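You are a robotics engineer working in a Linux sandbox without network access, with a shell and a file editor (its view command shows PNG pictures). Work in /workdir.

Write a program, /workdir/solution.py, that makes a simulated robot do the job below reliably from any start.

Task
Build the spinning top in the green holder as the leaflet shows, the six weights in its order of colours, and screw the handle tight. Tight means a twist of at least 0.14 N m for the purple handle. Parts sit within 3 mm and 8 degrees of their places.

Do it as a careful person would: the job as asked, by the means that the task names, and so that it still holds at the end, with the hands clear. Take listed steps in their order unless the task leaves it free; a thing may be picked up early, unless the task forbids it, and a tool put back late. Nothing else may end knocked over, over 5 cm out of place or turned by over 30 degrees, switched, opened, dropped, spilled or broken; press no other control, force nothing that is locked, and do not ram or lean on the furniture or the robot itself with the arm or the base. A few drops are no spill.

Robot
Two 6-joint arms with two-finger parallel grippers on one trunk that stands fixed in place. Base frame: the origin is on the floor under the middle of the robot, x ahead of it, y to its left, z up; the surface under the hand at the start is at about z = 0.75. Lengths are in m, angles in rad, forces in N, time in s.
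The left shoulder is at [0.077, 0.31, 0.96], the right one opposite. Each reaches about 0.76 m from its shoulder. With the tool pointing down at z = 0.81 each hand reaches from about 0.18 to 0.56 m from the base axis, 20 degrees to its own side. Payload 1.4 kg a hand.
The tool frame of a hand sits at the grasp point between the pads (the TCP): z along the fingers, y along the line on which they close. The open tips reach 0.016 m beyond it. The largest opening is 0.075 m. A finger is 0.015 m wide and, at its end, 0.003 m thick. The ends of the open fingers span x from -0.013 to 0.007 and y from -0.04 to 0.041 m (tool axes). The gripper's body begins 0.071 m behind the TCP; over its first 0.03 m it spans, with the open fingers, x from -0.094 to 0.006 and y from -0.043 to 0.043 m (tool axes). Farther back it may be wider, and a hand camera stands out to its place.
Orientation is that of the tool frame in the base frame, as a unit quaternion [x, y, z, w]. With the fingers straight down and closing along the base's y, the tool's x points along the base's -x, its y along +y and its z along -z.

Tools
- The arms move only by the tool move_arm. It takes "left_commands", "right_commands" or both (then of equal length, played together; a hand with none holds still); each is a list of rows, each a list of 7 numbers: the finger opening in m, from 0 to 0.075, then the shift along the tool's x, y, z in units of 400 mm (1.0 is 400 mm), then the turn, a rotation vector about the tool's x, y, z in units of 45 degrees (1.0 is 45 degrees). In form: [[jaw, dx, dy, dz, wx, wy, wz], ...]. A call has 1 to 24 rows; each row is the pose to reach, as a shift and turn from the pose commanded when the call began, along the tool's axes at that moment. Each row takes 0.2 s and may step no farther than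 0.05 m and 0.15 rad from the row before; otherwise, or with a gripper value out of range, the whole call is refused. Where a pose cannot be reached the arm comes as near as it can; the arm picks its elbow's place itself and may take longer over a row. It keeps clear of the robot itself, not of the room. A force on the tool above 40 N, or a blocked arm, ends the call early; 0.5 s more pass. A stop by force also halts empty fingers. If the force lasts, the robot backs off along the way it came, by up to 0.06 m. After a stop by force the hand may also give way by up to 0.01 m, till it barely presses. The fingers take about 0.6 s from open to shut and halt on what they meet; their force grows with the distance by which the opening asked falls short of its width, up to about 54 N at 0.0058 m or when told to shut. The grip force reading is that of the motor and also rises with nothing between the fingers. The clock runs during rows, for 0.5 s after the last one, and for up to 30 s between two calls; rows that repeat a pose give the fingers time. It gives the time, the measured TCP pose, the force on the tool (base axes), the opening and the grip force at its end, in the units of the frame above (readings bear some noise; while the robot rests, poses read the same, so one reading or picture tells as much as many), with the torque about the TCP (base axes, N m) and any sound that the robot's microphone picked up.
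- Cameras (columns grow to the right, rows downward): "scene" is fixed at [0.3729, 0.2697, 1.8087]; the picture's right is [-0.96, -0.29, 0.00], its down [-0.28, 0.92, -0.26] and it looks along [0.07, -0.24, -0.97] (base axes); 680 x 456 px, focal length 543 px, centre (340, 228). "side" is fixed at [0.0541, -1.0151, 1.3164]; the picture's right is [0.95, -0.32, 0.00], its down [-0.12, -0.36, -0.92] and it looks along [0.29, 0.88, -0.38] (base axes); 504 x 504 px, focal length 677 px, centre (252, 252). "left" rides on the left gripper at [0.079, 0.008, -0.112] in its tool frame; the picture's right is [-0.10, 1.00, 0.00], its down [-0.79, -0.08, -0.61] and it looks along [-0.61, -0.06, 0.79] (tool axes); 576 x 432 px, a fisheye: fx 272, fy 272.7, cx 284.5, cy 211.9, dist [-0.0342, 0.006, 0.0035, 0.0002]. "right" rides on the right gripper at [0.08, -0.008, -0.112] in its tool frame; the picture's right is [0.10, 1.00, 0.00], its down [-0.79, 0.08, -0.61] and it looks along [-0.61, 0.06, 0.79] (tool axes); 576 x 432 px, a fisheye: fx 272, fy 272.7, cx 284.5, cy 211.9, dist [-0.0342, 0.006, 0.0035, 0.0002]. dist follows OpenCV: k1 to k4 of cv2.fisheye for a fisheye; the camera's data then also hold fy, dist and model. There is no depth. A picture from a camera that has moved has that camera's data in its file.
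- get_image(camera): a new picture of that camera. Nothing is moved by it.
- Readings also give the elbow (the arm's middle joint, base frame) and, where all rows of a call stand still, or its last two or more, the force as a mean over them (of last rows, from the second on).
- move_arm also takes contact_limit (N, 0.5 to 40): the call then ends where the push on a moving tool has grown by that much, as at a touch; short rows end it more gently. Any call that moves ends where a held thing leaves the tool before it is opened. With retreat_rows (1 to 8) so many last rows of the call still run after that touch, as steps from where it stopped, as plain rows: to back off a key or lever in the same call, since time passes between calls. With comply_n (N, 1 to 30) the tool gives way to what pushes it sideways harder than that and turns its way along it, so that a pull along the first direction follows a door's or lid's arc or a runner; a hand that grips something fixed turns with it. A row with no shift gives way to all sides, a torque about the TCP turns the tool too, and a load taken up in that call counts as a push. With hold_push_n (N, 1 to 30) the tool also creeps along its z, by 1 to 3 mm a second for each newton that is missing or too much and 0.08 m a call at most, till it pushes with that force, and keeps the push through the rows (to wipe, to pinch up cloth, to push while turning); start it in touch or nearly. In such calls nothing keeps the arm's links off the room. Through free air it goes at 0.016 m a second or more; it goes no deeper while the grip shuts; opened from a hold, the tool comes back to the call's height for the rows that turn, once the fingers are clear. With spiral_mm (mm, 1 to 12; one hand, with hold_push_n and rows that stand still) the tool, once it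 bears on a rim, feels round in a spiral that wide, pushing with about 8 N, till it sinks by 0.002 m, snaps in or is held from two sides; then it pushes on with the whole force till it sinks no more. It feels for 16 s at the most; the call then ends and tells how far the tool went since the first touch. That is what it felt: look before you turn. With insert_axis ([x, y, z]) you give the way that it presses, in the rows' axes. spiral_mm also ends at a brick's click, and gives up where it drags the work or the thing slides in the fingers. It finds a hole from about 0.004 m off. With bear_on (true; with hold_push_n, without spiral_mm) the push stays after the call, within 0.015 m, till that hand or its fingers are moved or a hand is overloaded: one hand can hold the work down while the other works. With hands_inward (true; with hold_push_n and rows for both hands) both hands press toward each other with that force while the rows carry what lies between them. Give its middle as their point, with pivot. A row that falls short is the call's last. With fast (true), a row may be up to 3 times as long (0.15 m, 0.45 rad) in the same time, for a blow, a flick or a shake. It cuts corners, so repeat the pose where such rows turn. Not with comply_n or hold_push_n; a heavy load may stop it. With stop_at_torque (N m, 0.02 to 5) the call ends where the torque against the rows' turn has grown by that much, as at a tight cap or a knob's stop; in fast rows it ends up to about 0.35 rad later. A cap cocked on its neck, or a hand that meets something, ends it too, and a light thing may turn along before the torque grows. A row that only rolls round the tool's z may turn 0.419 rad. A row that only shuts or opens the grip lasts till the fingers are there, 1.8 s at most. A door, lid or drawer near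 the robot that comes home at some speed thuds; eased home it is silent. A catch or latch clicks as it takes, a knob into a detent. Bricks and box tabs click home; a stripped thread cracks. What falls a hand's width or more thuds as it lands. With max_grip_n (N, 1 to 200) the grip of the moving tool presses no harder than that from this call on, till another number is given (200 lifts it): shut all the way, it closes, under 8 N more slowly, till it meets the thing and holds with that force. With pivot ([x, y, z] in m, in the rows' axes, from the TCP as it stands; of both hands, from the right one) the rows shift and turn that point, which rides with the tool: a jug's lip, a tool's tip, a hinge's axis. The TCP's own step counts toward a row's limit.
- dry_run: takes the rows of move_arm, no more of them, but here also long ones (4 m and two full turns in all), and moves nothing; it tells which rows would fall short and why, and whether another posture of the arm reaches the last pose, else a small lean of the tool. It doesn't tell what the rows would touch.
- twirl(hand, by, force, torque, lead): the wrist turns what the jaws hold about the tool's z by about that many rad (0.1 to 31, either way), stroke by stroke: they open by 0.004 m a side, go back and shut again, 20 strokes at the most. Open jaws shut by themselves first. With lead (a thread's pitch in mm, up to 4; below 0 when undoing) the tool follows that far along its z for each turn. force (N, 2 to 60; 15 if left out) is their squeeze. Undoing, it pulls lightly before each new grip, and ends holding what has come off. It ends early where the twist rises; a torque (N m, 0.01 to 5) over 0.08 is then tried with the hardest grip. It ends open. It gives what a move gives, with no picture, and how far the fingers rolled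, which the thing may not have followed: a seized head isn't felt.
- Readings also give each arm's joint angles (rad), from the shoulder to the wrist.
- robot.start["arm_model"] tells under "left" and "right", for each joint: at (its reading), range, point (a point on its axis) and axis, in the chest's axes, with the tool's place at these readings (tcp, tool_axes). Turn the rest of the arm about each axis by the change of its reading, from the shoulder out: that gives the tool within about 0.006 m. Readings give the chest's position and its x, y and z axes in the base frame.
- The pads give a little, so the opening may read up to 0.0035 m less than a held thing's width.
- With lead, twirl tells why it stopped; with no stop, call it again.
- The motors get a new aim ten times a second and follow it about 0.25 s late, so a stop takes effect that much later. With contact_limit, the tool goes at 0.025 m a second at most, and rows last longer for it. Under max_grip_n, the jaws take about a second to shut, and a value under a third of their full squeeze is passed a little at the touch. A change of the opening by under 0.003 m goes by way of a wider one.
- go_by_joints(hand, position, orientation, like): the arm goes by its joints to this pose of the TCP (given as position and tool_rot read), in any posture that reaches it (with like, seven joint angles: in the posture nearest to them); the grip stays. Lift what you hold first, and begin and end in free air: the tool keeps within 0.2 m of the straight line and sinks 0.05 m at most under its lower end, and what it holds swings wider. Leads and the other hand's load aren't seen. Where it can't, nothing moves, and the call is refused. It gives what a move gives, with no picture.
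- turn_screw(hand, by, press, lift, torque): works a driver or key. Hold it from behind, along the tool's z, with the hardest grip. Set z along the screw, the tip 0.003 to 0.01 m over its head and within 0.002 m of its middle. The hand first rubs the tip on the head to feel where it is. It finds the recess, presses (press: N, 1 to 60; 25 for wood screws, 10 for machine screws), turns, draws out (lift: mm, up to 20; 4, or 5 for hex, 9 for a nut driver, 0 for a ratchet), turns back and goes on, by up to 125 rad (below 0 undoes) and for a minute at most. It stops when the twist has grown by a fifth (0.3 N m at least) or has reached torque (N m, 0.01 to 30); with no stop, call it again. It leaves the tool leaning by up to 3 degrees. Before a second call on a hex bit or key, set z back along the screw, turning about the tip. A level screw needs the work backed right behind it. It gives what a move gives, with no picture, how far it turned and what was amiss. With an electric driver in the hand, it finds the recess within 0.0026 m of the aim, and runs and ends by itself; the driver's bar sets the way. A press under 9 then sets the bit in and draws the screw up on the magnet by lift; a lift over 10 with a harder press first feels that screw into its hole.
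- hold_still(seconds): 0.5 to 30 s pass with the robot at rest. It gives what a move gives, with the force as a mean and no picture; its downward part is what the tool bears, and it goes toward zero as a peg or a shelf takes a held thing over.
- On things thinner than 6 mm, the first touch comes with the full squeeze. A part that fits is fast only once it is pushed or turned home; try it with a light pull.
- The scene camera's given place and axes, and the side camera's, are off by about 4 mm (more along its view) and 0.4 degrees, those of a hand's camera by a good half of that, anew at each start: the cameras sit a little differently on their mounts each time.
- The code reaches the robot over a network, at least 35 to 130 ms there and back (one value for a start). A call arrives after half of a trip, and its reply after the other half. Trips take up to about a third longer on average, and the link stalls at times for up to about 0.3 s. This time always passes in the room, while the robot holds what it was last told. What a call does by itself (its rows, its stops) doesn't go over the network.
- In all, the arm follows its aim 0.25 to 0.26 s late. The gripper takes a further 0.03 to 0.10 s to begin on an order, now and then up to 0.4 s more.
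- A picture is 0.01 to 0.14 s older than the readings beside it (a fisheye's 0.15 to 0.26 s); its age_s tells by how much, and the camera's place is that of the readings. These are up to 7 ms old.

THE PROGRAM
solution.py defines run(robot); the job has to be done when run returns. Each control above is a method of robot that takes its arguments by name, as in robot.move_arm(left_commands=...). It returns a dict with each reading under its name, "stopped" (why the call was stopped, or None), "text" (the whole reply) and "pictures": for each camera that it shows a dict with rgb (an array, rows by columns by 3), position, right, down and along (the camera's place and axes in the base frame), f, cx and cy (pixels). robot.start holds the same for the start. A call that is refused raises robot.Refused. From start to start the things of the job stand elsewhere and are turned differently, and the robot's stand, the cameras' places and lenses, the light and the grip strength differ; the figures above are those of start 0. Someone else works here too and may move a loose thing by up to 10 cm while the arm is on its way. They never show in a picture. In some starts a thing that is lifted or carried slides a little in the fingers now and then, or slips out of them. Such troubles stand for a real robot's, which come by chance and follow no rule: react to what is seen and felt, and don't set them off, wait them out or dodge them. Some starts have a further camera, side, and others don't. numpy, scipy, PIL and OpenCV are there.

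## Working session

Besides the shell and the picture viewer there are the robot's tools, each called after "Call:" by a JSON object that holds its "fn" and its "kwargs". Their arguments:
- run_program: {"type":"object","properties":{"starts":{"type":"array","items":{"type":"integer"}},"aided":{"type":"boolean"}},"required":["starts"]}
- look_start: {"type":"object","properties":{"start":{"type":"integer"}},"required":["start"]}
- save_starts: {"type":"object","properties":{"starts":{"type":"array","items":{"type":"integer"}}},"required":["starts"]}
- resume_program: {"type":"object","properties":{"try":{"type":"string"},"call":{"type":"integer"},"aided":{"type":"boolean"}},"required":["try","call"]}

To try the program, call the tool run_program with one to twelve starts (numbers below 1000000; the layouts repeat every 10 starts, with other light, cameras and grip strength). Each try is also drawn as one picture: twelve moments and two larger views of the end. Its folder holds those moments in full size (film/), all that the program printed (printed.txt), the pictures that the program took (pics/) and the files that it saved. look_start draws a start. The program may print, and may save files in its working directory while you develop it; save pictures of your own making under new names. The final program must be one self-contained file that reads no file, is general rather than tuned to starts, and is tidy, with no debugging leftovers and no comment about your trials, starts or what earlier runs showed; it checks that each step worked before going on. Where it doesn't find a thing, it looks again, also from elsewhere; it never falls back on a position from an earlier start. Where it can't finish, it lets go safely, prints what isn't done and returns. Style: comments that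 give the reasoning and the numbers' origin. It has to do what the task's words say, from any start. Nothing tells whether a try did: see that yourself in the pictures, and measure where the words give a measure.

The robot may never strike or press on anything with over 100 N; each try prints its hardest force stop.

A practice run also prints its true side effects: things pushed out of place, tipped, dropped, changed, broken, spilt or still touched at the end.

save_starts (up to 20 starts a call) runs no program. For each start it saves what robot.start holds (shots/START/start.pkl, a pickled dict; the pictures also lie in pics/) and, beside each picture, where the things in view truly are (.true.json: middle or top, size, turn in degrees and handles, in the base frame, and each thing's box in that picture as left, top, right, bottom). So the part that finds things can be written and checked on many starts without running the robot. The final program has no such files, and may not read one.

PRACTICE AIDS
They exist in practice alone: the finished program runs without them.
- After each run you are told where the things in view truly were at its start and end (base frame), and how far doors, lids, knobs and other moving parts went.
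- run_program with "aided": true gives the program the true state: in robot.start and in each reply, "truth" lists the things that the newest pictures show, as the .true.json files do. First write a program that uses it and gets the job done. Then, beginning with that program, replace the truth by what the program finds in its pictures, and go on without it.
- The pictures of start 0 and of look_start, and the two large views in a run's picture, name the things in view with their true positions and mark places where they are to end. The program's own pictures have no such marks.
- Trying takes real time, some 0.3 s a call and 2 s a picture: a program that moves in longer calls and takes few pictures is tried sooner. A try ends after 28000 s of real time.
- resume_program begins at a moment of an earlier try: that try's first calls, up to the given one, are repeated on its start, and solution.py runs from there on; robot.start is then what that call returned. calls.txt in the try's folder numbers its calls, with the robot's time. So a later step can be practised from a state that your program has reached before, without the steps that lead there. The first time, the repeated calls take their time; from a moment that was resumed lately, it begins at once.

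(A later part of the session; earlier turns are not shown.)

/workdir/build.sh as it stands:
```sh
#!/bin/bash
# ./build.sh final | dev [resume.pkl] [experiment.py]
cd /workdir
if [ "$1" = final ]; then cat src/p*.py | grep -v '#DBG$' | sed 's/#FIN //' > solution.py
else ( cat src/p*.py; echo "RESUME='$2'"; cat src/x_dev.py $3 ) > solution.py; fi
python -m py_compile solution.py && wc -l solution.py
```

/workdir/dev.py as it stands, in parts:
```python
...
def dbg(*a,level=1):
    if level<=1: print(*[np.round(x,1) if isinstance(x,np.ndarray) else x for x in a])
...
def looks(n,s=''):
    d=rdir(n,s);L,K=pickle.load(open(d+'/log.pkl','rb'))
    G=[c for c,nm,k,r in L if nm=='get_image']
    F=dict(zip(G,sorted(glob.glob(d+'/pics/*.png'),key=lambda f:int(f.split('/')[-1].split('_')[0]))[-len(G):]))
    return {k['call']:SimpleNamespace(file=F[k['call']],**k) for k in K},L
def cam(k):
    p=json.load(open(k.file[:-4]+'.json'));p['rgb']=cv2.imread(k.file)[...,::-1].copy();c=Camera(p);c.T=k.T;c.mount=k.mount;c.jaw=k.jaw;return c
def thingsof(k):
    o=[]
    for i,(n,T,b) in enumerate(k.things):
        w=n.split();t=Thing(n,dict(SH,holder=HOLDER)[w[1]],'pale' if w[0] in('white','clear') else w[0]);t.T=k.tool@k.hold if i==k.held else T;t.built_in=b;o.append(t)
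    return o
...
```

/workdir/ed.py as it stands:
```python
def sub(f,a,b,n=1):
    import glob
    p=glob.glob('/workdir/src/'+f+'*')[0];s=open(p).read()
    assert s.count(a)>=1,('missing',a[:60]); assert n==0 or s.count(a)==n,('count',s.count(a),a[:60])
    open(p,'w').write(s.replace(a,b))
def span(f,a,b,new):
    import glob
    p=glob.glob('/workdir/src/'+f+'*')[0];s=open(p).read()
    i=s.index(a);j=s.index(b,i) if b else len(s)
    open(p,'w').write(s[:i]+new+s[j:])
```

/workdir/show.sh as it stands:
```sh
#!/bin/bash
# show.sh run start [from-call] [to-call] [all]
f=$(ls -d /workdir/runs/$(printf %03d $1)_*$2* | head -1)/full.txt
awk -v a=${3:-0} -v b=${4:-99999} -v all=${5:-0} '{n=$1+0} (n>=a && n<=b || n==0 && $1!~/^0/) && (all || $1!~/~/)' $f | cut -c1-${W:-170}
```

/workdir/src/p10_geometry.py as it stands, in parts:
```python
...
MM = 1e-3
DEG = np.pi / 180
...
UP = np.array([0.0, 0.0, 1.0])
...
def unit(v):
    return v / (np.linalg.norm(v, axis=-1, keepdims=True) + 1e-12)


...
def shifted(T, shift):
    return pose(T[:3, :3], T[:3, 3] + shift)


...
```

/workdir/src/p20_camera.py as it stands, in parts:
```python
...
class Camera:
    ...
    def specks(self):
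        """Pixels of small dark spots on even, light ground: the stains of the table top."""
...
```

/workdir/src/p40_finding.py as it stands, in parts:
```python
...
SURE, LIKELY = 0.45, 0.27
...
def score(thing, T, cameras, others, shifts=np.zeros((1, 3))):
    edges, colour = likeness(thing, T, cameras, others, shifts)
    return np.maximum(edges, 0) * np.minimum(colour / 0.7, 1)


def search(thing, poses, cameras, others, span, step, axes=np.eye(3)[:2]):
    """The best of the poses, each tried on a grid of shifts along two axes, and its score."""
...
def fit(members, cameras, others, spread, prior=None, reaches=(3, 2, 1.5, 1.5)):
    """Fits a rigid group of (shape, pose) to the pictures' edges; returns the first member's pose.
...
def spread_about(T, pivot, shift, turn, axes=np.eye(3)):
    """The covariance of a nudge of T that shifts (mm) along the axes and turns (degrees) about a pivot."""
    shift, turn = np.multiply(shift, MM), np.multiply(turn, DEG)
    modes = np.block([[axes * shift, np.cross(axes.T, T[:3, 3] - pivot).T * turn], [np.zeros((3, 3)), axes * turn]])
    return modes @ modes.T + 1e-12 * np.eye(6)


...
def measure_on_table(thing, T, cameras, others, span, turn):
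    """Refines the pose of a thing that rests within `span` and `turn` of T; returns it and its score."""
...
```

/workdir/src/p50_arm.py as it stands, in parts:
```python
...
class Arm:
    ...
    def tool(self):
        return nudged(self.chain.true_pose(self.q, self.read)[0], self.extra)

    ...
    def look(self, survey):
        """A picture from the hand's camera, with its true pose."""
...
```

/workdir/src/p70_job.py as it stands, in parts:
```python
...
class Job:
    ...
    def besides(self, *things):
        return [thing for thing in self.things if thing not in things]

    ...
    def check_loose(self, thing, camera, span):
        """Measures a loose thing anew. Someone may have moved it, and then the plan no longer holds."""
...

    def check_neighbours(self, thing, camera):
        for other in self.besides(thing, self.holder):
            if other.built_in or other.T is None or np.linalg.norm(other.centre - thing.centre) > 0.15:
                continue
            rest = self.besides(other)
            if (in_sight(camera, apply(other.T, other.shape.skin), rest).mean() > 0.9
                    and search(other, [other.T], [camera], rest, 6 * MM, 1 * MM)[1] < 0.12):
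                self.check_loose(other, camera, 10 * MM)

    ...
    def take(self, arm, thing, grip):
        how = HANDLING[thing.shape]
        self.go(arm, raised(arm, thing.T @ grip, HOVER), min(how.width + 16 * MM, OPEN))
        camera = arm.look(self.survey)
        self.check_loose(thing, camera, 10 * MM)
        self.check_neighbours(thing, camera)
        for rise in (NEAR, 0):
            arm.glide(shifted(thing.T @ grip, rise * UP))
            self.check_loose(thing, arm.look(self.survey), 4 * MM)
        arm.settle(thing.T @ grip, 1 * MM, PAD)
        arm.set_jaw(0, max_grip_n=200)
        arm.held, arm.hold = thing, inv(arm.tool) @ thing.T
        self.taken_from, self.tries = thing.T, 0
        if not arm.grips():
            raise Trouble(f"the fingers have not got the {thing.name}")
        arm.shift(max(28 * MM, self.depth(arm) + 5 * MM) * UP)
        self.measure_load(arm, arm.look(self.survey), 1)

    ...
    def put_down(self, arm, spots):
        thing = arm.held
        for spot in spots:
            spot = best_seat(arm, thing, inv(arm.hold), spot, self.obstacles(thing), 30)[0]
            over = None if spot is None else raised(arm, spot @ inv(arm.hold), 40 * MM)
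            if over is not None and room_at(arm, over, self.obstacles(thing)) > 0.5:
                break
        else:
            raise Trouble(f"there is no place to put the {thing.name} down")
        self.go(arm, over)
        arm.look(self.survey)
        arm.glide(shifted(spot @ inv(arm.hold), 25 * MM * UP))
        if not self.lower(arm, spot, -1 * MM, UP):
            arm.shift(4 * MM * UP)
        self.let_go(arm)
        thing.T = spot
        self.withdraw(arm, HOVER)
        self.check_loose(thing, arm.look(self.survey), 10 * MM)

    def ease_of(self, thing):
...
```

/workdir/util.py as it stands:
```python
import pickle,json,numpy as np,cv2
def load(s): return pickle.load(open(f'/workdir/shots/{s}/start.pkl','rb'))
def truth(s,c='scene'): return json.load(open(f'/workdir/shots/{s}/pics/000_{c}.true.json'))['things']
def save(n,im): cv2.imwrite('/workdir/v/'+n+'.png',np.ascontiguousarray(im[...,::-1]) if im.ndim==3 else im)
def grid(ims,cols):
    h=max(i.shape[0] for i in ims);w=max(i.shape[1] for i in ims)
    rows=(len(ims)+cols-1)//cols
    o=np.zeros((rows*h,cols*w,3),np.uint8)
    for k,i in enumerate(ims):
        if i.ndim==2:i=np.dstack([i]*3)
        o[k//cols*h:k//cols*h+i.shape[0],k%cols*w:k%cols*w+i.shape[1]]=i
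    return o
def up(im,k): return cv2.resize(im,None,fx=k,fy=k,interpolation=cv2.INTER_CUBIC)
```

View /workdir/v/b.png

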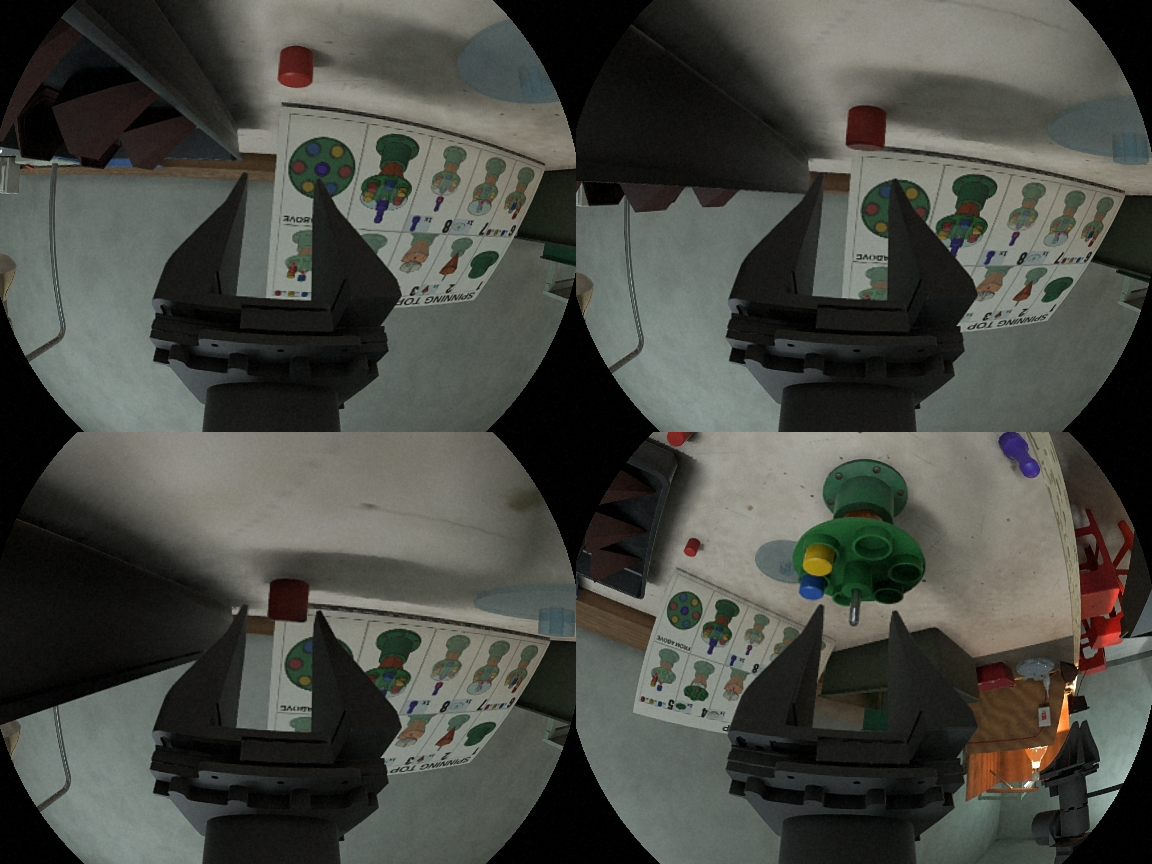

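```bash
cd /workdir && ./build.sh dev
```

```text
2070 solution.py
```

Call:
{"fn": "run_program", "kwargs": {"starts": [105], "aided": true}}

```text
start 105: the program ran to its end; ended at 684 s after 409 calls; force stops 0; side effects: none; picture: runs/026_start105/film.png
truly, at the start (base frame, m): orange cone middle [0.336, 0.206, 0.777], turned 6.0 degrees; white ring middle [0.43, -0.051, 0.758], turned -22.0 degrees; green rotor middle [0.562, 0.244, 0.766], turned -119.0 degrees; red weight middle [0.502, -0.158, 0.761], turned 84.0 degrees; yellow weight middle [0.316, -0.154, 0.761], turned -54.0 degrees; blue weight middle [0.335, 0.007, 0.761], turned 8.0 degrees; red weight middle [0.683, -0.078, 0.761], turned 55.0 degrees; yellow weight middle [0.535, 0.121, 0.761], turned 65.0 degrees; blue weight middle [0.349, -0.238, 0.761], turned 154.0 degrees; clear cover middle [0.626, 0.068, 0.758], turned -93.0 degrees; purple handle middle [0.284, 0.076, 0.778], turned 25.0 degrees; glue bottle middle [0.57, -0.5, 0.804], turned -80.0 degrees; cone holder middle [0.555, -0.61, 0.776], turned -90.0 degrees; brown cone middle [0.597, -0.359, 0.772], turned 174.0 degrees
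truly, at the end (base frame, m): orange cone middle [0.45, 0.05, 0.834], turned 30.0 degrees; white ring middle [0.45, 0.05, 0.847], turned -30.0 degrees; green rotor middle [0.45, 0.049, 0.865], turned -149.0 degrees; red weight middle [0.502, -0.158, 0.761], turned 84.0 degrees; yellow weight middle [0.316, -0.154, 0.761], turned -54.0 degrees; blue weight middle [0.485, 0.03, 0.87], turned 51.0 degrees; red weight middle [0.683, -0.078, 0.761], turned 55.0 degrees; yellow weight middle [0.451, 0.009, 0.87], turned 54.0 degrees; blue weight middle [0.349, -0.238, 0.761], turned 154.0 degrees; clear cover middle [0.626, 0.068, 0.758], turned -93.0 degrees; purple handle middle [0.284, 0.076, 0.778], turned 25.0 degrees; brown cone middle [0.7, -0.211, 0.772], turned -2.0 degrees; brown cone middle [0.6, -0.211, 0.772], turned -10.0 degrees; brown cone middle [0.801, -0.211, 0.772], turned 6.0 degrees; small black tray middle [0.7, -0.285, 0.775], turned -90.0 degrees; brown cone middle [0.7, -0.359, 0.772], turned -178.0 degrees
e "solution.py", line 1527, in check_loose
    raise Trouble(f"the {thing.name} is not where it was")
sol.Trouble: the red weight is not where it was

calls 409 t 684.1 cpu 142 tight False
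```

```bash
cd /workdir && W=200 ./show.sh 026 start105 195 285 all | head -60; grep -n "DBG" src/p70_job.py | cut -c1-220 | head -50
```

```text
29:        self.tight = False  #DBG
102:                dbg("found", thing.name, "%.2f" % quality, versus(thing), level=1 if quality < 0.5 else 2)  #DBG
115:        dbg("leaflet", len(rings), set(rings))  #DBG
131:        dbg("  on table %.2f" % quality, (T - thing.T)[:2, 3] / MM, camera.known, level=1 if quality < 0.4 else 2)  #DBG
151:        change = mmdeg(gap(inv(arm.tool) @ T, arm.hold))  #DBG
152:        thing.T = T  #DBG
153:        dbg("  in hand %.2f" % quality, change, versus(thing), camera.known, level=1 if quality < 0.7 * thing.shape.usual or np.abs(change).max() > 3 else 2)  #DBG
171:            dbg("  top %.2f" % score(guides[0], guides[0].T, cameras, self.besides(guides[0]))[0], mmdeg(gap(guides[0].T, T)), versus(guides[0]), level=2)  #DBG
187:            dbg("  rocked %.2f %.2f" % (as_it_was, rocked), way / MM)  #DBG
201:        dbg("SEATED" if thing.built_in else "NOT SEATED", thing.name, "%.2f" % quality, mmdeg(off), versus(thing), level=2 if thing.built_in and quality > 0.7 * thing.shape.usual else 1)  #DBG
270:            dbg("   lower lag %.1f" % ((over() - level) / MM), arm.force, level=2)  #DBG
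325:            dbg("  BLOCKED", thing.name, (inv(self.seat(thing)) @ arm.tool @ arm.hold)[:3, 3] / MM, arm.force)  #DBG
329:        dbg("  in at", (inv(self.seat(thing)) @ arm.tool @ arm.hold)[:3, 3] / MM, arm.force, level=2)  #DBG
399:                dbg(" plan", thing.name, arm.side, "inset %d cost %.1f lean %.0f twist %.0f" % (inset, cost, np.arccos(-grip[2, 2]) / DEG, twist_of(arm, thing.T @ grip) / DEG), level=1 if cost > 5 else 2)  #DBG
412:                dbg("ASIDE", thing.name, now[:2, 3] / MM, spot[:2, 3] / MM)  #DBG
499:            dbg("  stroke gap %.1f" % (space / MM), handle_truth(), level=2)  #DBG
507:            dbg("   pushed", arm.force, "%.2f" % arm.torque[2], level=2)  #DBG
517:        self.tight = True  #DBG
529:            dbg("   tighten %.2f + %.2f" % (friction, twist), arm.force, level=1 if twist > 0.06 else 2)  #DBG
559:                dbg("TROUBLE", trouble)  #DBG
571:        if self.holder.T is None:  #DBG
572:          self.persist(self.look_over)  #DBG
573:          checkpoint(self, "surveyed")  #DBG
576:            if self.cone.built_in: break  #DBG
579:            if not thing.built_in: checkpoint(self, thing.name)  #DBG
581:        if not self.cover.built_in: self.persist(self.check_weights)  #DBG
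584:            if not thing.built_in: checkpoint(self, thing.name)  #DBG
586:        checkpoint(self, "screw")  #DBGls: cannot access '/workdir/runs/022_*start105*': No such file or directory
awk: fatal: cannot open file `/full.txt' for reading: No such file or directory
```

```bash
cd /workdir && W=200 ./show.sh 26 start105 195 285 all | head -70; cat > d_far.py <<'E'
from dev import *
K,L=looks(26,'105')
for c,k in K.items():
    if 200<c<220 or 265<c<285:
        cm=cam(k)
        print(c,k.side,k.known,len(cm.specks()),(k.tool[:3,3]/MM).round(1),(k.T[:3,3]/MM).round(1),(k.q).round(2))
E
python d_far.py | cut -c1-200
```

```text
195~   look left 27 [0.1 0.6 -0.1] [-0.1 -0.0 0.2] [1.5 0.4 -1.8]
195~  in hand 0.75 [-0.3 -0.3 -0.8 0.1 -0.0 -0.0] err(2.8 4.4 -0.1)z787 t0.2/0 27
195~   route 0.07 0.07 [0.04, 0] lack 0.0
198~   look left 21 [0.2 -0.2 0.8] [-0.1 -0.1 0.1] [-0.1 -0.5 0.9]
198~  in hand 0.66 [-0.0 0.0 0.0 -0.0 0.1 0.0] err(2.7 3.7 0.9)z907 t0.7/1 21
198~  top 0.00 [-0.3 -0.3 -0.3 0.1 0.0 -0.0] err(3.0 3.3 -0.3)z834 t0.3/0
198~  top 0.64 [0.1 -0.0 -0.0 0.1 -0.3 0.1] err(3.1 4.3 0.7)z865 t0.0/0
198~  top 0.00 [-0.1 -0.0 0.0 -0.0 0.2 -0.0] err(3.2 3.3 -0.3)z834 t0.5/0
201~   look left 23 [-0.2 -0.5 0.7] [-0.1 -0.1 0.0] [-2.2 0.8 -0.8]
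201~  in hand 0.61 [-0.1 -0.1 0.1 -0.0 -0.0 0.0] err(2.8 3.6 -0.0)z883 t0.3/0 23
201~  top 0.00 [0.3 -0.1 0.1 0.1 -0.3 -0.0] err(3.0 3.2 -0.2)z834 t0.1/0
201~  top 0.62 [0.0 0.0 -0.0 0.1 -0.2 0.0] err(3.1 4.2 0.8)z865 t0.1/0
201~  top 0.00 [-0.1 -0.0 0.0 -0.0 0.2 -0.0] err(3.3 3.2 -0.2)z834 t0.3/0
201~   settle [-0.4 0.2 -1.2] [-0.3 -0.2 -0.1]
202~   lower lag 0.9 [1.6 -0.4 1.1]
204~   look left 24 [-0.2 -0.3 0.5] [-0.2 -0.1 0.1] [0.7 -1.0 1.4]
204~  in at [0.1 0.1 1.7] [0.7 -1.0 1.4]
208~   look left 22 [-0.5 -1.4 0.6] [-0.1 -0.1 -0.1] [-2.1 1.0 -0.7]
208~  top 0.00 [-0.2 -0.3 -0.1 -0.0 0.0 -0.1] err(3.1 3.0 -0.3)z834 t0.4/0
208~  top 0.62 [0.1 0.0 -0.0 0.1 -0.2 0.1] err(3.3 4.0 0.8)z865 t0.1/0
208~  top 0.00 [-0.1 -0.0 0.0 -0.0 0.2 -0.0] err(3.3 3.0 -0.3)z834 t0.6/0
208~SEATED yellow weight 0.67 [0.1 -0.2 0.2 0.1 -0.1 0.0] err(2.7 3.6 -0.1)z870 t0.1/0
208~CHECKPOINT red weight t=296 cpu=42 rss=304
208  plan red weight right inset 0 cost 13.6 lean 57 twist -24
208  plan red weight right inset 0 cost 8.3 lean 57 twist -24
208  plan red weight right inset 5 cost 6.8 lean 55 twist -24
208~ plan red weight right inset 15 cost 4.3 lean 55 twist -16
208 ASIDE red weight [687.6 -75.3] [435.0 -130.0]
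208~   route 0.03 0 [0, 0] lack 0.0
210~   route 0 0 [0, 0] lack 0.0
215~   look right 0 [0.1 0.1 0.6] [-0.0 0.0 -0.0] [-1.9 -0.8 0.4]
215~  on table 0.67 [0.5 -0.5] 0
220~   look right 0 [0.5 -0.0 0.4] [-0.1 0.1 -0.0] [-1.7 0.5 1.6]
220~  on table 0.44 [-4.3 -1.9] 0
225~   look right 0 [0.3 -0.0 0.9] [-0.0 -0.0 0.0] [-1.8 -0.2 0.3]
225   on table 0.21 [-5.3 -0.8] 0
225 TROUBLE the red weight is not where it was
226~   route 0 0.03 [0, 0] lack 0.0
229~   look right 16 [0.2 -0.5 0.5] [-0.0 0.0 0.1] [-0.5 -0.7 0.7]
229~   route 0 0 [0, 0] lack 0.0
230~   route 0 0 [0, 0] lack 0.0
233~   look left 30 [-0.1 0.2 0.8] [-0.1 0.0 0.1] [-0.3 0.7 0.3]
233~  top 0.39 [0.2 1.0 0.3 0.4 -0.2 0.1] err(3.1 3.4 0.1)z834 t0.4/0
233~  top 0.55 [-0.1 -0.0 0.0 0.0 0.0 0.0] err(3.3 4.2 1.2)z865 t0.4/0
233~  top 0.40 [-0.0 -0.1 -0.0 -0.2 0.1 -0.3] err(3.3 3.6 0.1)z834 t0.4/0
233 NOT SEATED red weight 0.00 [1.4 -0.5 -0.4 0.0 0.1 0.0] none
233~   route 0 0 [0, 0] lack 0.0
236~   look left 40 [-0.2 -0.5 0.7] [-0.1 -0.1 0.0] [-3.4 1.3 -0.7]
236~   route 0 0 [0, 0] lack 0.0
239~   look left 43 [0.6 -0.4 0.3] [-0.2 -0.2 0.2] [0.2 -0.5 1.1]
239~   route 0 0 [0, 0] lack 0.0
242~   look left 28 [-0.1 0.3 0.4] [-0.0 -0.1 0.1] [3.0 -0.2 0.3]
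242~   route 0 0 [0, 0] lack 0.0
245~   look left 16 [0.6 1.0 1.0] [-0.1 -0.2 0.2] [-3.8 0.5 -1.3]
245~   route 0 0.03 [0.04, 0] lack 0.0
248~   look left 39 [0.4 0.8 0.6] [-0.0 -0.1 0.2] [-3.8 2.6 -0.7]
248~   route 0 0.03 [0, 0] lack 0.0
251~   look left 39 [-0.2 -1.1 0.0] [-0.1 -0.1 -0.1] [-0.6 0.7 -0.1]
251~   route 0 0 [0, 0] lack 0.0
252~   route 0 0 [0, 0] lack 0.0
255~   look right 19 [-0.1 1.0 -0.5] [-0.1 -0.0 0.2] [-3.1 -1.1 -0.2]
255~   route 0 0 [0, 0] lack 0.0
258~   look right 17 [0.3 -0.5 -0.2] [-0.0 0.1 0.1] [-0.8 -0.7 -0.5]
258~   route 0 0 [0, 0] lack 0.0
261~   look right 12 [-0.2 0.7 -0.4] [0.0 0.1 0.1] [-4.2 -1.1 -0.5]
261~   route 0 0 [0, 0] lack 0.0
264~   look right 15 [-0.4 -1.3 -0.1] [-0.1 0.1 -0.1] [-2.9 -0.8 0.3]
264~   route 0 0.03 [0, 0] lack 0.0
267~   look right 34 [0.4 -0.9 -0.1] [-0.1 0.0 -0.0] [-3.8 -2.1 -1.5]
267~   route 0 0 [0, 0] lack 0.0
201 left 23 32 [452.4  14.2 898.9] [395.  109.8 985.6] [ 0.61  0.83  0.97  1.1   1.44 -0.36]
204 left 24 30 [452.3  14.4 887.3] [394.9 110.1 974. ] [ 0.61  0.83  1.02  1.06  1.44 -0.36]
208 left 22 29 [452.9  13.9 920.9] [ 395.7  109.7 1007.6] [ 0.61  0.84  0.87  1.2   1.44 -0.36]
215 right 0 10 [680.4 -74.3 845.4] [540.1 -91.1 846.3] [0.39 1.2  0.74 0.36 1.85 0.2 ]
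267 right 34 37 [392.7  -6.3 919.1] [ 305.9   33.  1023.7] [0.65 0.83 0.88 1.48 1.7  1.13]
270 right 11 17 [ 381.  -198.8  891.2] [ 384.6 -240.9 1025.3] [ 0.51  0.59  1.51  1.3   1.85 -1.  ]
277 right 0 8 [682.8 -75.4 846.3] [543.1 -91.5 844.9] [0.39 1.2  0.74 0.34 1.85 0.2 ]
282 right 0 3 [679.7 -76.5 798.6] [540.  -92.6 798.6] [0.39 1.26 0.81 0.23 1.85 0.2 ]
```

```bash
cd /workdir && cat > d_far.py <<'E'
from dev import *
for n,s in [(26,'105')]+[(23,s) for s in ('5',)]:
  K,L=looks(n,s)
  first=None;last=-99
  for c,k in K.items():
    if k.known==0 and k.held is None and c>60:
        cm=cam(k);th=thingsof(k)
        if c-last>8: 
            t=min([t for t in th if t.T is not None],key=lambda t:np.linalg.norm((t.centre-k.tool[:3,3])[:2]));i=th.index(t);T0=t.T
        last=c
        t=th[i];t.T=T0;others=[x for x in th if x is not t]
        T,q=search(t,[t.T],[cm],others,7*MM,0.7*MM,np.array([cm.T[:3,0],UP]))
        T=fit([(t.shape,T)],[cm],others,spread_about(T,t.centre,[2,2,3],0),prior=t.T)
        q2=score(t,T,[cm],others)[0]
        d=(T-t.T)[:3,3]
        cm.T[2,3]-=d[2]
        T2,q3=measure_on_table(t,t.T,[cm],others,4*MM,8*DEG)
        print(n,c,t.name,'%.2f %.2f %.2f'%(q,q2,q3),(d/MM).round(1),((T2-t.T)[:3,3]/MM).round(1),(T2[:3,3]/MM).round(1))
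        T0=T2
E
python d_far.py | cut -c1-200
```

```text
26 215 red weight 0.65 0.69 0.69 [ 1.6 -0.4 -0.7] [ 1.7 -0.4 -0. ] [689.2 -75.7 750. ]
26 220 red weight 0.57 0.55 0.55 [-1.3 -1.5 -1.6] [-1.3 -1.5  0. ] [687.9 -77.2 750. ]
26 225 red weight 0.48 0.51 0.51 [-0.5  0.3 -1.9] [-0.5  0.3 -0. ] [687.4 -76.9 750. ]
26 277 red weight 0.61 0.69 0.69 [ 1.9  0.3 -0.8] [ 1.9  0.3 -0. ] [689.  -74.8 750. ]
26 282 red weight 0.54 0.55 0.55 [-1.1 -0.1 -1.5] [-1.1 -0.1  0. ] [687.9 -74.9 750. ]
26 287 red weight 0.49 0.50 0.50 [-1.2  0.7 -2.3] [-1.4  0.7 -0. ] [686.5 -74.2 750. ]
26 344 red weight 0.53 0.59 0.59 [ 0.1 -1.6 -1.6] [ 0.1 -1.6 -0. ] [687.5 -75.4 750. ]
26 349 red weight 0.51 0.51 0.51 [-0.4  1.2 -2. ] [-0.5  1.2 -0. ] [687.1 -74.2 750. ]
26 404 red weight 0.54 0.57 0.57 [ 0.4 -0.1 -1.3] [ 0.5 -0.1 -0. ] [687.9 -74.7 750. ]
26 409 red weight 0.49 0.51 0.51 [-1.7  0.6 -1.5] [-2.   0.6 -0. ] [686.  -74.1 750. ]
```

```bash
cd /workdir && python - <<'E'
from ed import *
sub('p70','''    def check_neighbours(self, thing, camera):
''','''    def look_at(self, arm, thing, span):
        """Measures a loose thing in a new picture, and returns that.

        With few specks in sight, the hand's height is some millimetres in doubt. Then the resting thing tells it.
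        """
        camera, others = arm.look(self.survey), self.besides(thing)
        if camera.known < 8:
            T, _ = search(thing, [thing.T], [camera], others, 7 * MM, 0.7 * MM, np.array([camera.T[:3, 0], UP]))
            T = fit([(thing.shape, T)], [camera], others, spread_about(T, thing.centre, [2, 2, 3], 0), thing.T)
            dbg("  level %.2f" % score(thing, T, [camera], others)[0], (T - thing.T)[:3, 3] / MM, camera.known)  #DBG
            if score(thing, T, [camera], others)[0] > LIKELY:
                camera.T = shifted(camera.T, (thing.T - T)[2, 3] * UP)
                arm.extra[2] += (thing.T - T)[2, 3]
        self.check_loose(thing, camera, span)
        return camera

    def check_neighbours(self, thing, camera):
''')
sub('p70','''        camera = arm.look(self.survey)
        self.check_loose(thing, camera, 10 * MM)
        self.check_neighbours(thing, camera)
''','''        self.check_neighbours(thing, self.look_at(arm, thing, 10 * MM))
''')
sub('p70','''            self.check_loose(thing, arm.look(self.survey), 4 * MM)
''','''            self.look_at(arm, thing, 4 * MM)
''')
sub('p70','''        self.check_loose(thing, arm.look(self.survey), 10 * MM)
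''','''        self.look_at(arm, thing, 10 * MM)
''')
E
grep -n "check_loose\|look_at(" src/p70_job.py; cat > d_few.py <<'E'
from dev import *
# all looks at loose things with few specks in earlier runs
for n in (21,22,23):
 for d in sorted(glob.glob(f'runs/{n:03d}_start*')):
  s=d.split('start')[-1]
  try:K,L=looks(n,s)
  except Exception as e: print(d,e);continue
  for c,k in K.items():
    if k.known<8 and c>60:
        cm=cam(k);th=thingsof(k)
        if k.held is not None: print(n,s,c,'held',th[k.held].name,k.known,'z %.0f'%(k.tool[2,3]/MM));continue
        t=min([t for t in th if t.T is not None],key=lambda t:np.linalg.norm((t.centre-k.tool[:3,3])[:2]))
        others=[x for x in th if x is not t]
        q0=measure_on_table(t,t.T,[cm],others,4*MM,8*DEG)[1]
        T,q=search(t,[t.T],[cm],others,7*MM,0.7*MM,np.array([cm.T[:3,0],UP]))
        T=fit([(t.shape,T)],[cm],others,spread_about(T,t.centre,[2,2,3],0),prior=t.T)
        d_=(T-t.T)[:3,3]
        cm.T[2,3]-=d_[2]
        T2,q3=measure_on_table(t,t.T,[cm],others,4*MM,8*DEG)
        print(n,s,c,t.name,k.known,'%.2f -> %.2f'%(q0,q3),(d_/MM).round(1))
E
python d_few.py | cut -c1-150 | head -70
```

```text
121:    def check_loose(self, thing, camera, span):
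139:    def look_at(self, arm, thing, span):
152:        self.check_loose(thing, camera, span)
162:                self.check_loose(other, camera, 10 * MM)
247:        self.check_neighbours(thing, self.look_at(arm, thing, 10 * MM))
250:            self.look_at(arm, thing, 4 * MM)
395:        self.look_at(arm, thing, 10 * MM)
21 30 159 held blue weight 7 z 901
21 30 231 blue weight 5 0.66 -> 0.67 [ 0.4  0.4 -0.4]
21 30 295 held red weight 5 z 919
21 30 298 held red weight 6 z 898
21 30 302 held red weight 7 z 891
21 30 320 held red weight 7 z 891
21 30 336 held red weight 7 z 893
21 30 339 held red weight 6 z 896
21 30 348 held red weight 5 z 898
21 30 352 held red weight 5 z 920
21 30 385 green rotor 4 0.56 -> 0.55 [0.2 0.2 0.2]
runs/021_start31 [Errno 2] No such file or directory: '/workdir/runs/021_start31/log.pkl'
runs/021_start32 [Errno 2] No such file or directory: '/workdir/runs/021_start32/log.pkl'
21 33 63 held orange cone 5 z 953
21 33 74 green holder 5 0.00 -> 0.00 [-1.4  0.7 -3. ]
21 33 80 white ring 5 0.46 -> 0.46 [0.1 0.3 0.1]
21 33 83 white ring 7 0.56 -> 0.56 [ 0.1  0.1 -0.1]
21 33 89 held white ring 6 z 801
21 33 111 green rotor 7 0.55 -> 0.55 [-0.1 -0.4  0.7]
21 33 337 held clear cover 7 z 961
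21 33 350 orange cone 7 0.00 -> 0.00 [-6.8 -4.6 -5.6]
21 33 381 green holder 6 0.00 -> 0.00 [-5.1 -1.5  1.5]
21 34 62 held orange cone 5 z 954
21 34 72 green holder 6 0.00 -> 0.00 [-0.6  0.4 -4.7]
21 34 180 yellow weight 7 0.53 -> 0.53 [ 0.2  0.9 -0.1]
runs/021_start35 [Errno 2] No such file or directory: '/workdir/runs/021_start35/log.pkl'
runs/021_start36 [Errno 2] No such file or directory: '/workdir/runs/021_start36/log.pkl'
21 37 61 held orange cone 7 z 953
21 37 142 blue weight 7 0.66 -> 0.67 [ 0.3 -0.2 -0.2]
runs/021_start38 [Errno 2] No such file or directory: '/workdir/runs/021_start38/log.pkl'
21 39 76 white ring 7 0.54 -> 0.57 [ 1.4 -1.2 -2.3]
21 39 297 held red weight 6 z 919
21 39 309 orange cone 7 0.00 -> 0.00 [ 5.4 -4.4 -4.2]
21 39 361 held purple handle 6 z 958
21 39 374 orange cone 4 0.00 -> 0.00 [-6.9 -0.3 -3.2]
22 41 62 held orange cone 4 z 952
22 41 72 green holder 4 0.00 -> 0.00 [0. 0. 0.]
22 42 205 yellow weight 7 0.63 -> 0.64 [ 0.4  0.  -0.2]
22 42 261 blue weight 7 0.65 -> 0.65 [ 0.1  0.4 -0.2]
22 42 375 clear cover 6 0.51 -> 0.52 [-0.  -0.3 -0. ]
22 42 382 held clear cover 6 z 957
22 42 385 held clear cover 6 z 937
22 42 395 white ring 4 0.00 -> 0.00 [0. 0. 0.]
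22 44 162 held blue weight 4 z 919
22 44 165 held blue weight 5 z 896
22 44 182 yellow weight 5 0.44 -> 0.47 [ 0.2  0.7 -0.6]
22 44 384 purple handle 5 0.49 -> 0.49 [-0.7 -0.5  0. ]
22 44 393 held purple handle 5 z 958
22 44 396 held purple handle 7 z 934
22 44 407 green holder 4 0.00 -> 0.00 [0. 0. 0.]
22 44 588 purple handle 7 0.68 -> 0.68 [-0.6  0.3  0.2]
22 45 79 white ring 4 0.48 -> 0.49 [-0.7 -0.7  0.5]
22 45 82 white ring 7 0.41 -> 0.43 [-1.1 -0.9  0.6]
22 45 87 held white ring 7 z 801
22 45 290 red weight 0 0.67 -> 0.69 [ 2.6  0.7 -0.4]
22 45 295 red weight 0 0.49 -> 0.57 [ 0.2  0.  -0.9]
22 45 298 red weight 4 0.37 -> 0.54 [ 1.5  1.2 -0.9]
22 45 304 held red weight 4 z 799
22 45 307 held red weight 4 z 920
22 45 314 held red weight 7 z 892
22 45 317 held red weight 7 z 896
22 45 322 held red weight 7 z 892
22 45 330 held red weight 7 z 892
22 45 333 held red weight 7 z 896
22 45 346 held red weight 7 z 892
22 45 359 held red weight 7 z 898
22 45 364 held red weight 7 z 892
22 45 377 held red weight 5 z 918
22 45 380 held red weight 6 z 900
22 45 413 held red weight 7 z 892
```

```bash
cd /workdir && python - <<'E'
from ed import *
sub('p70','''        With few specks in sight, the hand's height is some millimetres in doubt. Then the resting thing tells it.
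''','''        With few specks in sight, the hand's height is some millimetres in doubt. In a flat view no
        shift along the table makes up for that, so then the resting thing has to tell the height.
''')
sub('p70','''        if camera.known < 8:
''','''        if camera.known < 8 and unit(camera.T[:3, 3] - thing.centre)[2] < 0.6:
''')
E
./build.sh final
```

```text
1982 solution.py
```

Call:
{"fn": "run_program", "kwargs": {"starts": [108,109,110,111,112,113,114,115]}}

```text
start 108: the program ran to its end; ended at 1009 s after 672 calls; force stops 0; side effects: none; picture: runs/027_start108/film.png
truly, at the start (base frame, m): orange cone middle [0.233, 0.101, 0.777], turned 51.0 degrees; white ring middle [0.262, 0.253, 0.758], turned 38.0 degrees; green rotor middle [0.506, 0.256, 0.766], turned 128.0 degrees; red weight middle [0.453, -0.036, 0.761], turned 59.0 degrees; yellow weight middle [0.593, -0.113, 0.761], turned 114.0 degrees; blue weight middle [0.505, 0.02, 0.761], turned 87.0 degrees; red weight middle [0.712, 0.132, 0.761], turned -118.0 degrees; yellow weight middle [0.5, -0.108, 0.761], turned 126.0 degrees; blue weight middle [0.535, -0.147, 0.761], turned 154.0 degrees; clear cover middle [0.571, 0.102, 0.758], turned -46.0 degrees; purple handle middle [0.327, 0.001, 0.778], turned -72.0 degrees
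truly, at the end (base frame, m): orange cone middle [0.424, 0.071, 0.834], turned 73.0 degrees; white ring middle [0.424, 0.071, 0.847], turned 13.0 degrees; green rotor middle [0.424, 0.071, 0.865], turned 73.0 degrees; red weight middle [0.385, 0.063, 0.87], turned 11.0 degrees; yellow weight middle [0.412, 0.033, 0.87], turned 136.0 degrees; blue weight middle [0.451, 0.042, 0.87], turned 104.0 degrees; red weight middle [0.463, 0.081, 0.87], turned -90.0 degrees; yellow weight middle [0.436, 0.11, 0.87], turned 132.0 degrees; blue weight middle [0.397, 0.101, 0.87], turned -176.0 degrees; clear cover middle [0.425, 0.071, 0.89], turned -52.0 degrees; purple handle middle [0.425, 0.071, 0.927], turned -49.0 degrees; olive crate middle [0.29, 0.615, 0.815], turned -48.0 degrees; leaflet middle [0.675, 0.393, 0.883], turned -41.0 degrees

start 109: the program ran to its end; ended at 915 s after 608 calls; force stops 0; side effects: none; picture: runs/027_start109/film.png
truly, at the start (base frame, m): orange cone middle [0.269, 0.066, 0.777], turned 51.0 degrees; white ring middle [0.359, -0.128, 0.758], turned -170.0 degrees; green rotor middle [0.399, 0.203, 0.766], turned -107.0 degrees; red weight middle [0.551, -0.099, 0.761], turned 52.0 degrees; yellow weight middle [0.478, -0.11, 0.761], turned -76.0 degrees; blue weight middle [0.539, -0.171, 0.761], turned -135.0 degrees; red weight middle [0.636, -0.08, 0.761], turned -144.0 degrees; yellow weight middle [0.528, 0.287, 0.761], turned 90.0 degrees; blue weight middle [0.58, -0.211, 0.761], turned -159.0 degrees; clear cover middle [0.608, 0.081, 0.758], turned 65.0 degrees; purple handle middle [0.505, 0.133, 0.778], turned -115.0 degrees
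truly, at the end (base frame, m): orange cone middle [0.46, 0.036, 0.834], turned 133.0 degrees; white ring middle [0.46, 0.036, 0.847], turned -167.0 degrees; green rotor middle [0.46, 0.035, 0.865], turned -108.0 degrees; red weight middle [0.448, -0.002, 0.87], turned 63.0 degrees; yellow weight middle [0.434, 0.065, 0.87], turned -59.0 degrees; blue weight middle [0.499, 0.043, 0.87], turned -117.0 degrees; red weight middle [0.473, 0.073, 0.87], turned -106.0 degrees; yellow weight middle [0.486, 0.007, 0.87], turned 73.0 degrees; blue weight middle [0.421, 0.027, 0.87], turned -130.0 degrees; clear cover middle [0.46, 0.036, 0.89], turned 48.0 degrees; purple handle middle [0.46, 0.036, 0.927], turned -50.0 degrees; olive crate middle [0.325, 0.58, 0.815], turned -48.0 degrees

start 110: the program ran to its end; ended at 980 s after 656 calls; force stops 0; side effects: none; picture: runs/027_start110/film.png
truly, at the start (base frame, m): orange cone middle [0.336, 0.206, 0.777], turned 6.0 degrees; white ring middle [0.459, 0.189, 0.758], turned 34.0 degrees; green rotor middle [0.622, 0.147, 0.766], turned -138.0 degrees; red weight middle [0.402, -0.022, 0.761], turned -84.0 degrees; yellow weight middle [0.414, -0.099, 0.761], turned -86.0 degrees; blue weight middle [0.513, 0.12, 0.761], turned 87.0 degrees; red weight middle [0.422, -0.239, 0.761], turned -169.0 degrees; yellow weight middle [0.297, 0.023, 0.761], turned -41.0 degrees; blue weight middle [0.317, -0.16, 0.761], turned 176.0 degrees; clear cover middle [0.573, -0.059, 0.758], turned -89.0 degrees; purple handle middle [0.354, -0.002, 0.778], turned 58.0 degrees; brown cone middle [0.6, -0.211, 0.772], turned -10.0 degrees
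truly, at the end (base frame, m): orange cone middle [0.45, 0.05, 0.834], turned 29.0 degrees; white ring middle [0.45, 0.05, 0.847], turned 29.0 degrees; green rotor middle [0.449, 0.05, 0.865], turned -150.0 degrees; red weight middle [0.484, 0.069, 0.87], turned -73.0 degrees; yellow weight middle [0.449, 0.009, 0.87], turned -79.0 degrees; blue weight middle [0.484, 0.029, 0.87], turned 94.0 degrees; red weight middle [0.415, 0.03, 0.87], turned -137.0 degrees; yellow weight middle [0.45, 0.09, 0.87], turned -20.0 degrees; blue weight middle [0.415, 0.069, 0.87], turned -168.0 degrees; clear cover middle [0.449, 0.05, 0.89], turned -74.0 degrees; purple handle middle [0.45, 0.05, 0.927], turned 61.0 degrees; glue bottle middle [0.57, -0.5, 0.804], turned -80.0 degrees; cone holder middle [0.555, -0.61, 0.776], turned -90.0 degrees; brown cone middle [0.597, -0.359, 0.772], turned 174.0 degrees; brown cone middle [0.6, -0.211, 0.772], turned -10.0 degrees

start 111: the program ran to its end; ended at 898 s after 580 calls; force stops 0; side effects: none; picture: runs/027_start111/film.png
truly, at the start (base frame, m): orange cone middle [0.336, 0.106, 0.777], turned 6.0 degrees; white ring middle [0.467, 0.073, 0.758], turned 66.0 degrees; green rotor middle [0.597, 0.154, 0.766], turned 75.0 degrees; red weight middle [0.42, -0.156, 0.761], turned 106.0 degrees; yellow weight middle [0.568, -0.176, 0.761], turned 71.0 degrees; blue weight middle [0.436, -0.313, 0.761], turned -129.0 degrees; red weight middle [0.462, -0.209, 0.761], turned -166.0 degrees; yellow weight middle [0.56, -0.012, 0.761], turned -71.0 degrees; blue weight middle [0.411, -0.215, 0.761], turned 85.0 degrees; clear cover middle [0.665, -0.059, 0.758], turned 107.0 degrees; purple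 handle middle [0.362, -0.151, 0.778], turned -11.0 degrees; brown cone middle [0.6, -0.311, 0.772], turned -10.0 degrees
truly, at the end (base frame, m): orange cone middle [0.45, -0.05, 0.834], turned 29.0 degrees; white ring middle [0.45, -0.05, 0.847], turned 29.0 degrees; green rotor middle [0.45, -0.05, 0.865], turned 28.0 degrees; red weight middle [0.485, -0.031, 0.87], turned 75.0 degrees; yellow weight middle [0.451, -0.009, 0.87], turned 120.0 degrees; blue weight middle [0.417, -0.029, 0.87], turned -91.0 degrees; red weight middle [0.415, -0.068, 0.87], turned -148.0 degrees; yellow weight middle [0.449, -0.089, 0.87], turned -42.0 degrees; blue weight middle [0.483, -0.07, 0.87], turned 78.0 degrees; clear cover middle [0.45, -0.05, 0.89], turned 115.0 degrees; purple handle middle [0.45, -0.05, 0.927], turned -31.0 degrees; brown cone middle [0.597, -0.459, 0.772], turned 174.0 degrees; glue bottle middle [0.57, -0.6, 0.804], turned -80.0 degrees; brown cone middle [0.6, -0.311, 0.772], turned -10.0 degrees; cone holder middle [0.555, -0.71, 0.776], turned -90.0 degrees

start 112: the program ran to its end; ended at 970 s after 637 calls; force stops 0; side effects: none; picture: runs/027_start112/film.png
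truly, at the start (base frame, m): orange cone middle [0.386, 0.156, 0.777], turned 6.0 degrees; white ring middle [0.489, 0.216, 0.758], turned -67.0 degrees; green rotor middle [0.63, 0.156, 0.766], turned 143.0 degrees; red weight middle [0.385, -0.131, 0.761], turned 7.0 degrees; yellow weight middle [0.464, -0.198, 0.761], turned 13.0 degrees; blue weight middle [0.319, 0.026, 0.761], turned 153.0 degrees; red weight middle [0.417, -0.221, 0.761], turned -106.0 degrees; yellow weight middle [0.577, -0.139, 0.761], turned -82.0 degrees; blue weight middle [0.36, -0.23, 0.761], turned 94.0 degrees; clear cover middle [0.676, -0.035, 0.758], turned -82.0 degrees; purple handle middle [0.56, -0.062, 0.778], turned 119.0 degrees; brown cone middle [0.65, -0.261, 0.772], turned -10.0 degrees
truly, at the end (base frame, m): orange cone middle [0.5, 0.0, 0.834], turned 29.0 degrees; white ring middle [0.5, 0.0, 0.847], turned -91.0 degrees; green rotor middle [0.5, 0.0, 0.865], turned 148.0 degrees; red weight middle [0.499, -0.039, 0.87], turned 7.0 degrees; yellow weight middle [0.467, 0.021, 0.87], turned 34.0 degrees; blue weight middle [0.536, 0.019, 0.87], turned 146.0 degrees; red weight middle [0.503, 0.04, 0.87], turned -103.0 degrees; yellow weight middle [0.534, -0.022, 0.87], turned -53.0 degrees; blue weight middle [0.465, -0.018, 0.87], turned 112.0 degrees; clear cover middle [0.501, 0.0, 0.89], turned -82.0 degrees; purple handle middle [0.5, 0.0, 0.927], turned 107.0 degrees; glue bottle middle [0.62, -0.55, 0.804], turned -80.0 degrees; brown cone middle [0.647, -0.409, 0.772], turned 174.0 degrees; cone holder middle [0.605, -0.66, 0.776], turned -90.0 degrees

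start 113: the program ran to its end; ended at 900 s after 603 calls; force stops 0; side effects: none; picture: runs/027_start113/film.png
truly, at the start (base frame, m): orange cone middle [0.233, 0.101, 0.777], turned 51.0 degrees; white ring middle [0.387, -0.065, 0.758], turned 22.0 degrees; green rotor middle [0.514, 0.284, 0.766], turned 21.0 degrees; red weight middle [0.547, -0.081, 0.761], turned -101.0 degrees; yellow weight middle [0.579, -0.152, 0.761], turned 122.0 degrees; blue weight middle [0.441, 0.201, 0.761], turned -59.0 degrees; red weight middle [0.661, -0.156, 0.761], turned 127.0 degrees; yellow weight middle [0.505, -0.048, 0.761], turned -52.0 degrees; blue weight middle [0.533, 0.011, 0.761], turned -146.0 degrees; clear cover middle [0.603, 0.123, 0.758], turned -27.0 degrees; purple handle middle [0.315, 0.204, 0.778], turned 30.0 degrees
truly, at the end (base frame, m): orange cone middle [0.424, 0.071, 0.834], turned 73.0 degrees; white ring middle [0.424, 0.071, 0.847], turned 13.0 degrees; green rotor middle [0.424, 0.071, 0.865], turned 13.0 degrees; red weight middle [0.413, 0.033, 0.87], turned -85.0 degrees; yellow weight middle [0.397, 0.101, 0.87], turned 133.0 degrees; blue weight middle [0.386, 0.062, 0.87], turned -85.0 degrees; red weight middle [0.437, 0.11, 0.87], turned 179.0 degrees; yellow weight middle [0.451, 0.043, 0.87], turned -23.0 degrees; blue weight middle [0.463, 0.081, 0.87], turned -156.0 degrees; clear cover middle [0.424, 0.071, 0.89], turned -45.0 degrees; purple handle middle [0.424, 0.071, 0.927], turned 15.0 degrees; olive crate middle [0.29, 0.615, 0.815], turned -48.0 degrees; leaflet middle [0.702, 0.401, 0.883], turned -46.0 degrees

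start 114: the program ran to its end; ended at 985 s after 641 calls; force stops 0; side effects: none; picture: runs/027_start114/film.png
truly, at the start (base frame, m): orange cone middle [0.336, 0.206, 0.777], turned 6.0 degrees; white ring middle [0.466, 0.166, 0.758], turned -68.0 degrees; green rotor middle [0.624, 0.175, 0.766], turned 38.0 degrees; red weight middle [0.293, -0.075, 0.761], turned 22.0 degrees; yellow weight middle [0.476, -0.182, 0.761], turned -30.0 degrees; blue weight middle [0.629, 0.022, 0.761], turned -95.0 degrees; red weight middle [0.339, -0.115, 0.761], turned 51.0 degrees; yellow weight middle [0.454, -0.056, 0.761], turned -119.0 degrees; blue weight middle [0.429, -0.115, 0.761], turned -37.0 degrees; clear cover middle [0.583, -0.07, 0.758], turned 4.0 degrees; purple handle middle [0.403, -0.018, 0.778], turned 18.0 degrees; brown cone middle [0.6, -0.211, 0.772], turned -10.0 degrees; brown cone middle [0.597, -0.359, 0.772], turned 174.0 degrees
truly, at the end (base frame, m): orange cone middle [0.45, 0.05, 0.834], turned 28.0 degrees; white ring middle [0.45, 0.05, 0.847], turned -92.0 degrees; green rotor middle [0.45, 0.05, 0.865], turned 27.0 degrees; red weight middle [0.485, 0.068, 0.87], turned 71.0 degrees; yellow weight middle [0.452, 0.09, 0.87], turned -42.0 degrees; blue weight middle [0.483, 0.028, 0.87], turned -110.0 degrees; red weight middle [0.414, 0.032, 0.87], turned 58.0 degrees; yellow weight middle [0.447, 0.01, 0.87], turned -176.0 degrees; blue weight middle [0.416, 0.071, 0.87], turned -20.0 degrees; clear cover middle [0.45, 0.05, 0.89], turned 43.0 degrees; purple handle middle [0.45, 0.05, 0.927], turned 1.0 degrees; glue bottle middle [0.57, -0.5, 0.804], turned -80.0 degrees; cone holder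 middle [0.555, -0.61, 0.776], turned -90.0 degrees; brown cone middle [0.597, -0.359, 0.772], turned 174.0 degrees; brown cone middle [0.6, -0.211, 0.772], turned -10.0 degrees

start 115: the program ran to its end; ended at 1062 s after 665 calls; force stops 0; side effects: none; picture: runs/027_start115/film.png
truly, at the start (base frame, m): orange cone middle [0.336, 0.206, 0.777], turned 6.0 degrees; white ring middle [0.43, -0.052, 0.758], turned -22.0 degrees; green rotor middle [0.562, 0.244, 0.766], turned -119.0 degrees; red weight middle [0.502, -0.158, 0.761], turned 84.0 degrees; yellow weight middle [0.316, -0.154, 0.761], turned -54.0 degrees; blue weight middle [0.335, 0.007, 0.761], turned 8.0 degrees; red weight middle [0.683, -0.079, 0.761], turned 55.0 degrees; yellow weight middle [0.535, 0.121, 0.761], turned 65.0 degrees; blue weight middle [0.349, -0.238, 0.761], turned 154.0 degrees; clear cover middle [0.626, 0.068, 0.758], turned -93.0 degrees; purple handle middle [0.284, 0.076, 0.778], turned 25.0 degrees; brown cone middle [0.6, -0.211, 0.772], turned -10.0 degrees; brown cone middle [0.597, -0.359, 0.772], turned 174.0 degrees
truly, at the end (base frame, m): orange cone middle [0.45, 0.05, 0.834], turned 29.0 degrees; white ring middle [0.45, 0.05, 0.847], turned -31.0 degrees; green rotor middle [0.45, 0.05, 0.865], turned -152.0 degrees; red weight middle [0.415, 0.031, 0.87], turned 110.0 degrees; yellow weight middle [0.451, 0.091, 0.87], turned -21.0 degrees; blue weight middle [0.484, 0.029, 0.87], turned 49.0 degrees; red weight middle [0.485, 0.07, 0.87], turned 72.0 degrees; yellow weight middle [0.449, 0.01, 0.87], turned 52.0 degrees; blue weight middle [0.417, 0.071, 0.87], turned -173.0 degrees; clear cover middle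 [0.45, 0.051, 0.89], turned -98.0 degrees; purple handle middle [0.45, 0.05, 0.927], turned 36.0 degrees; glue bottle middle [0.57, -0.5, 0.804], turned -80.0 degrees; cone holder middle [0.555, -0.61, 0.776], turned -90.0 degrees; brown cone middle [0.597, -0.359, 0.772], turned 174.0 degrees
```

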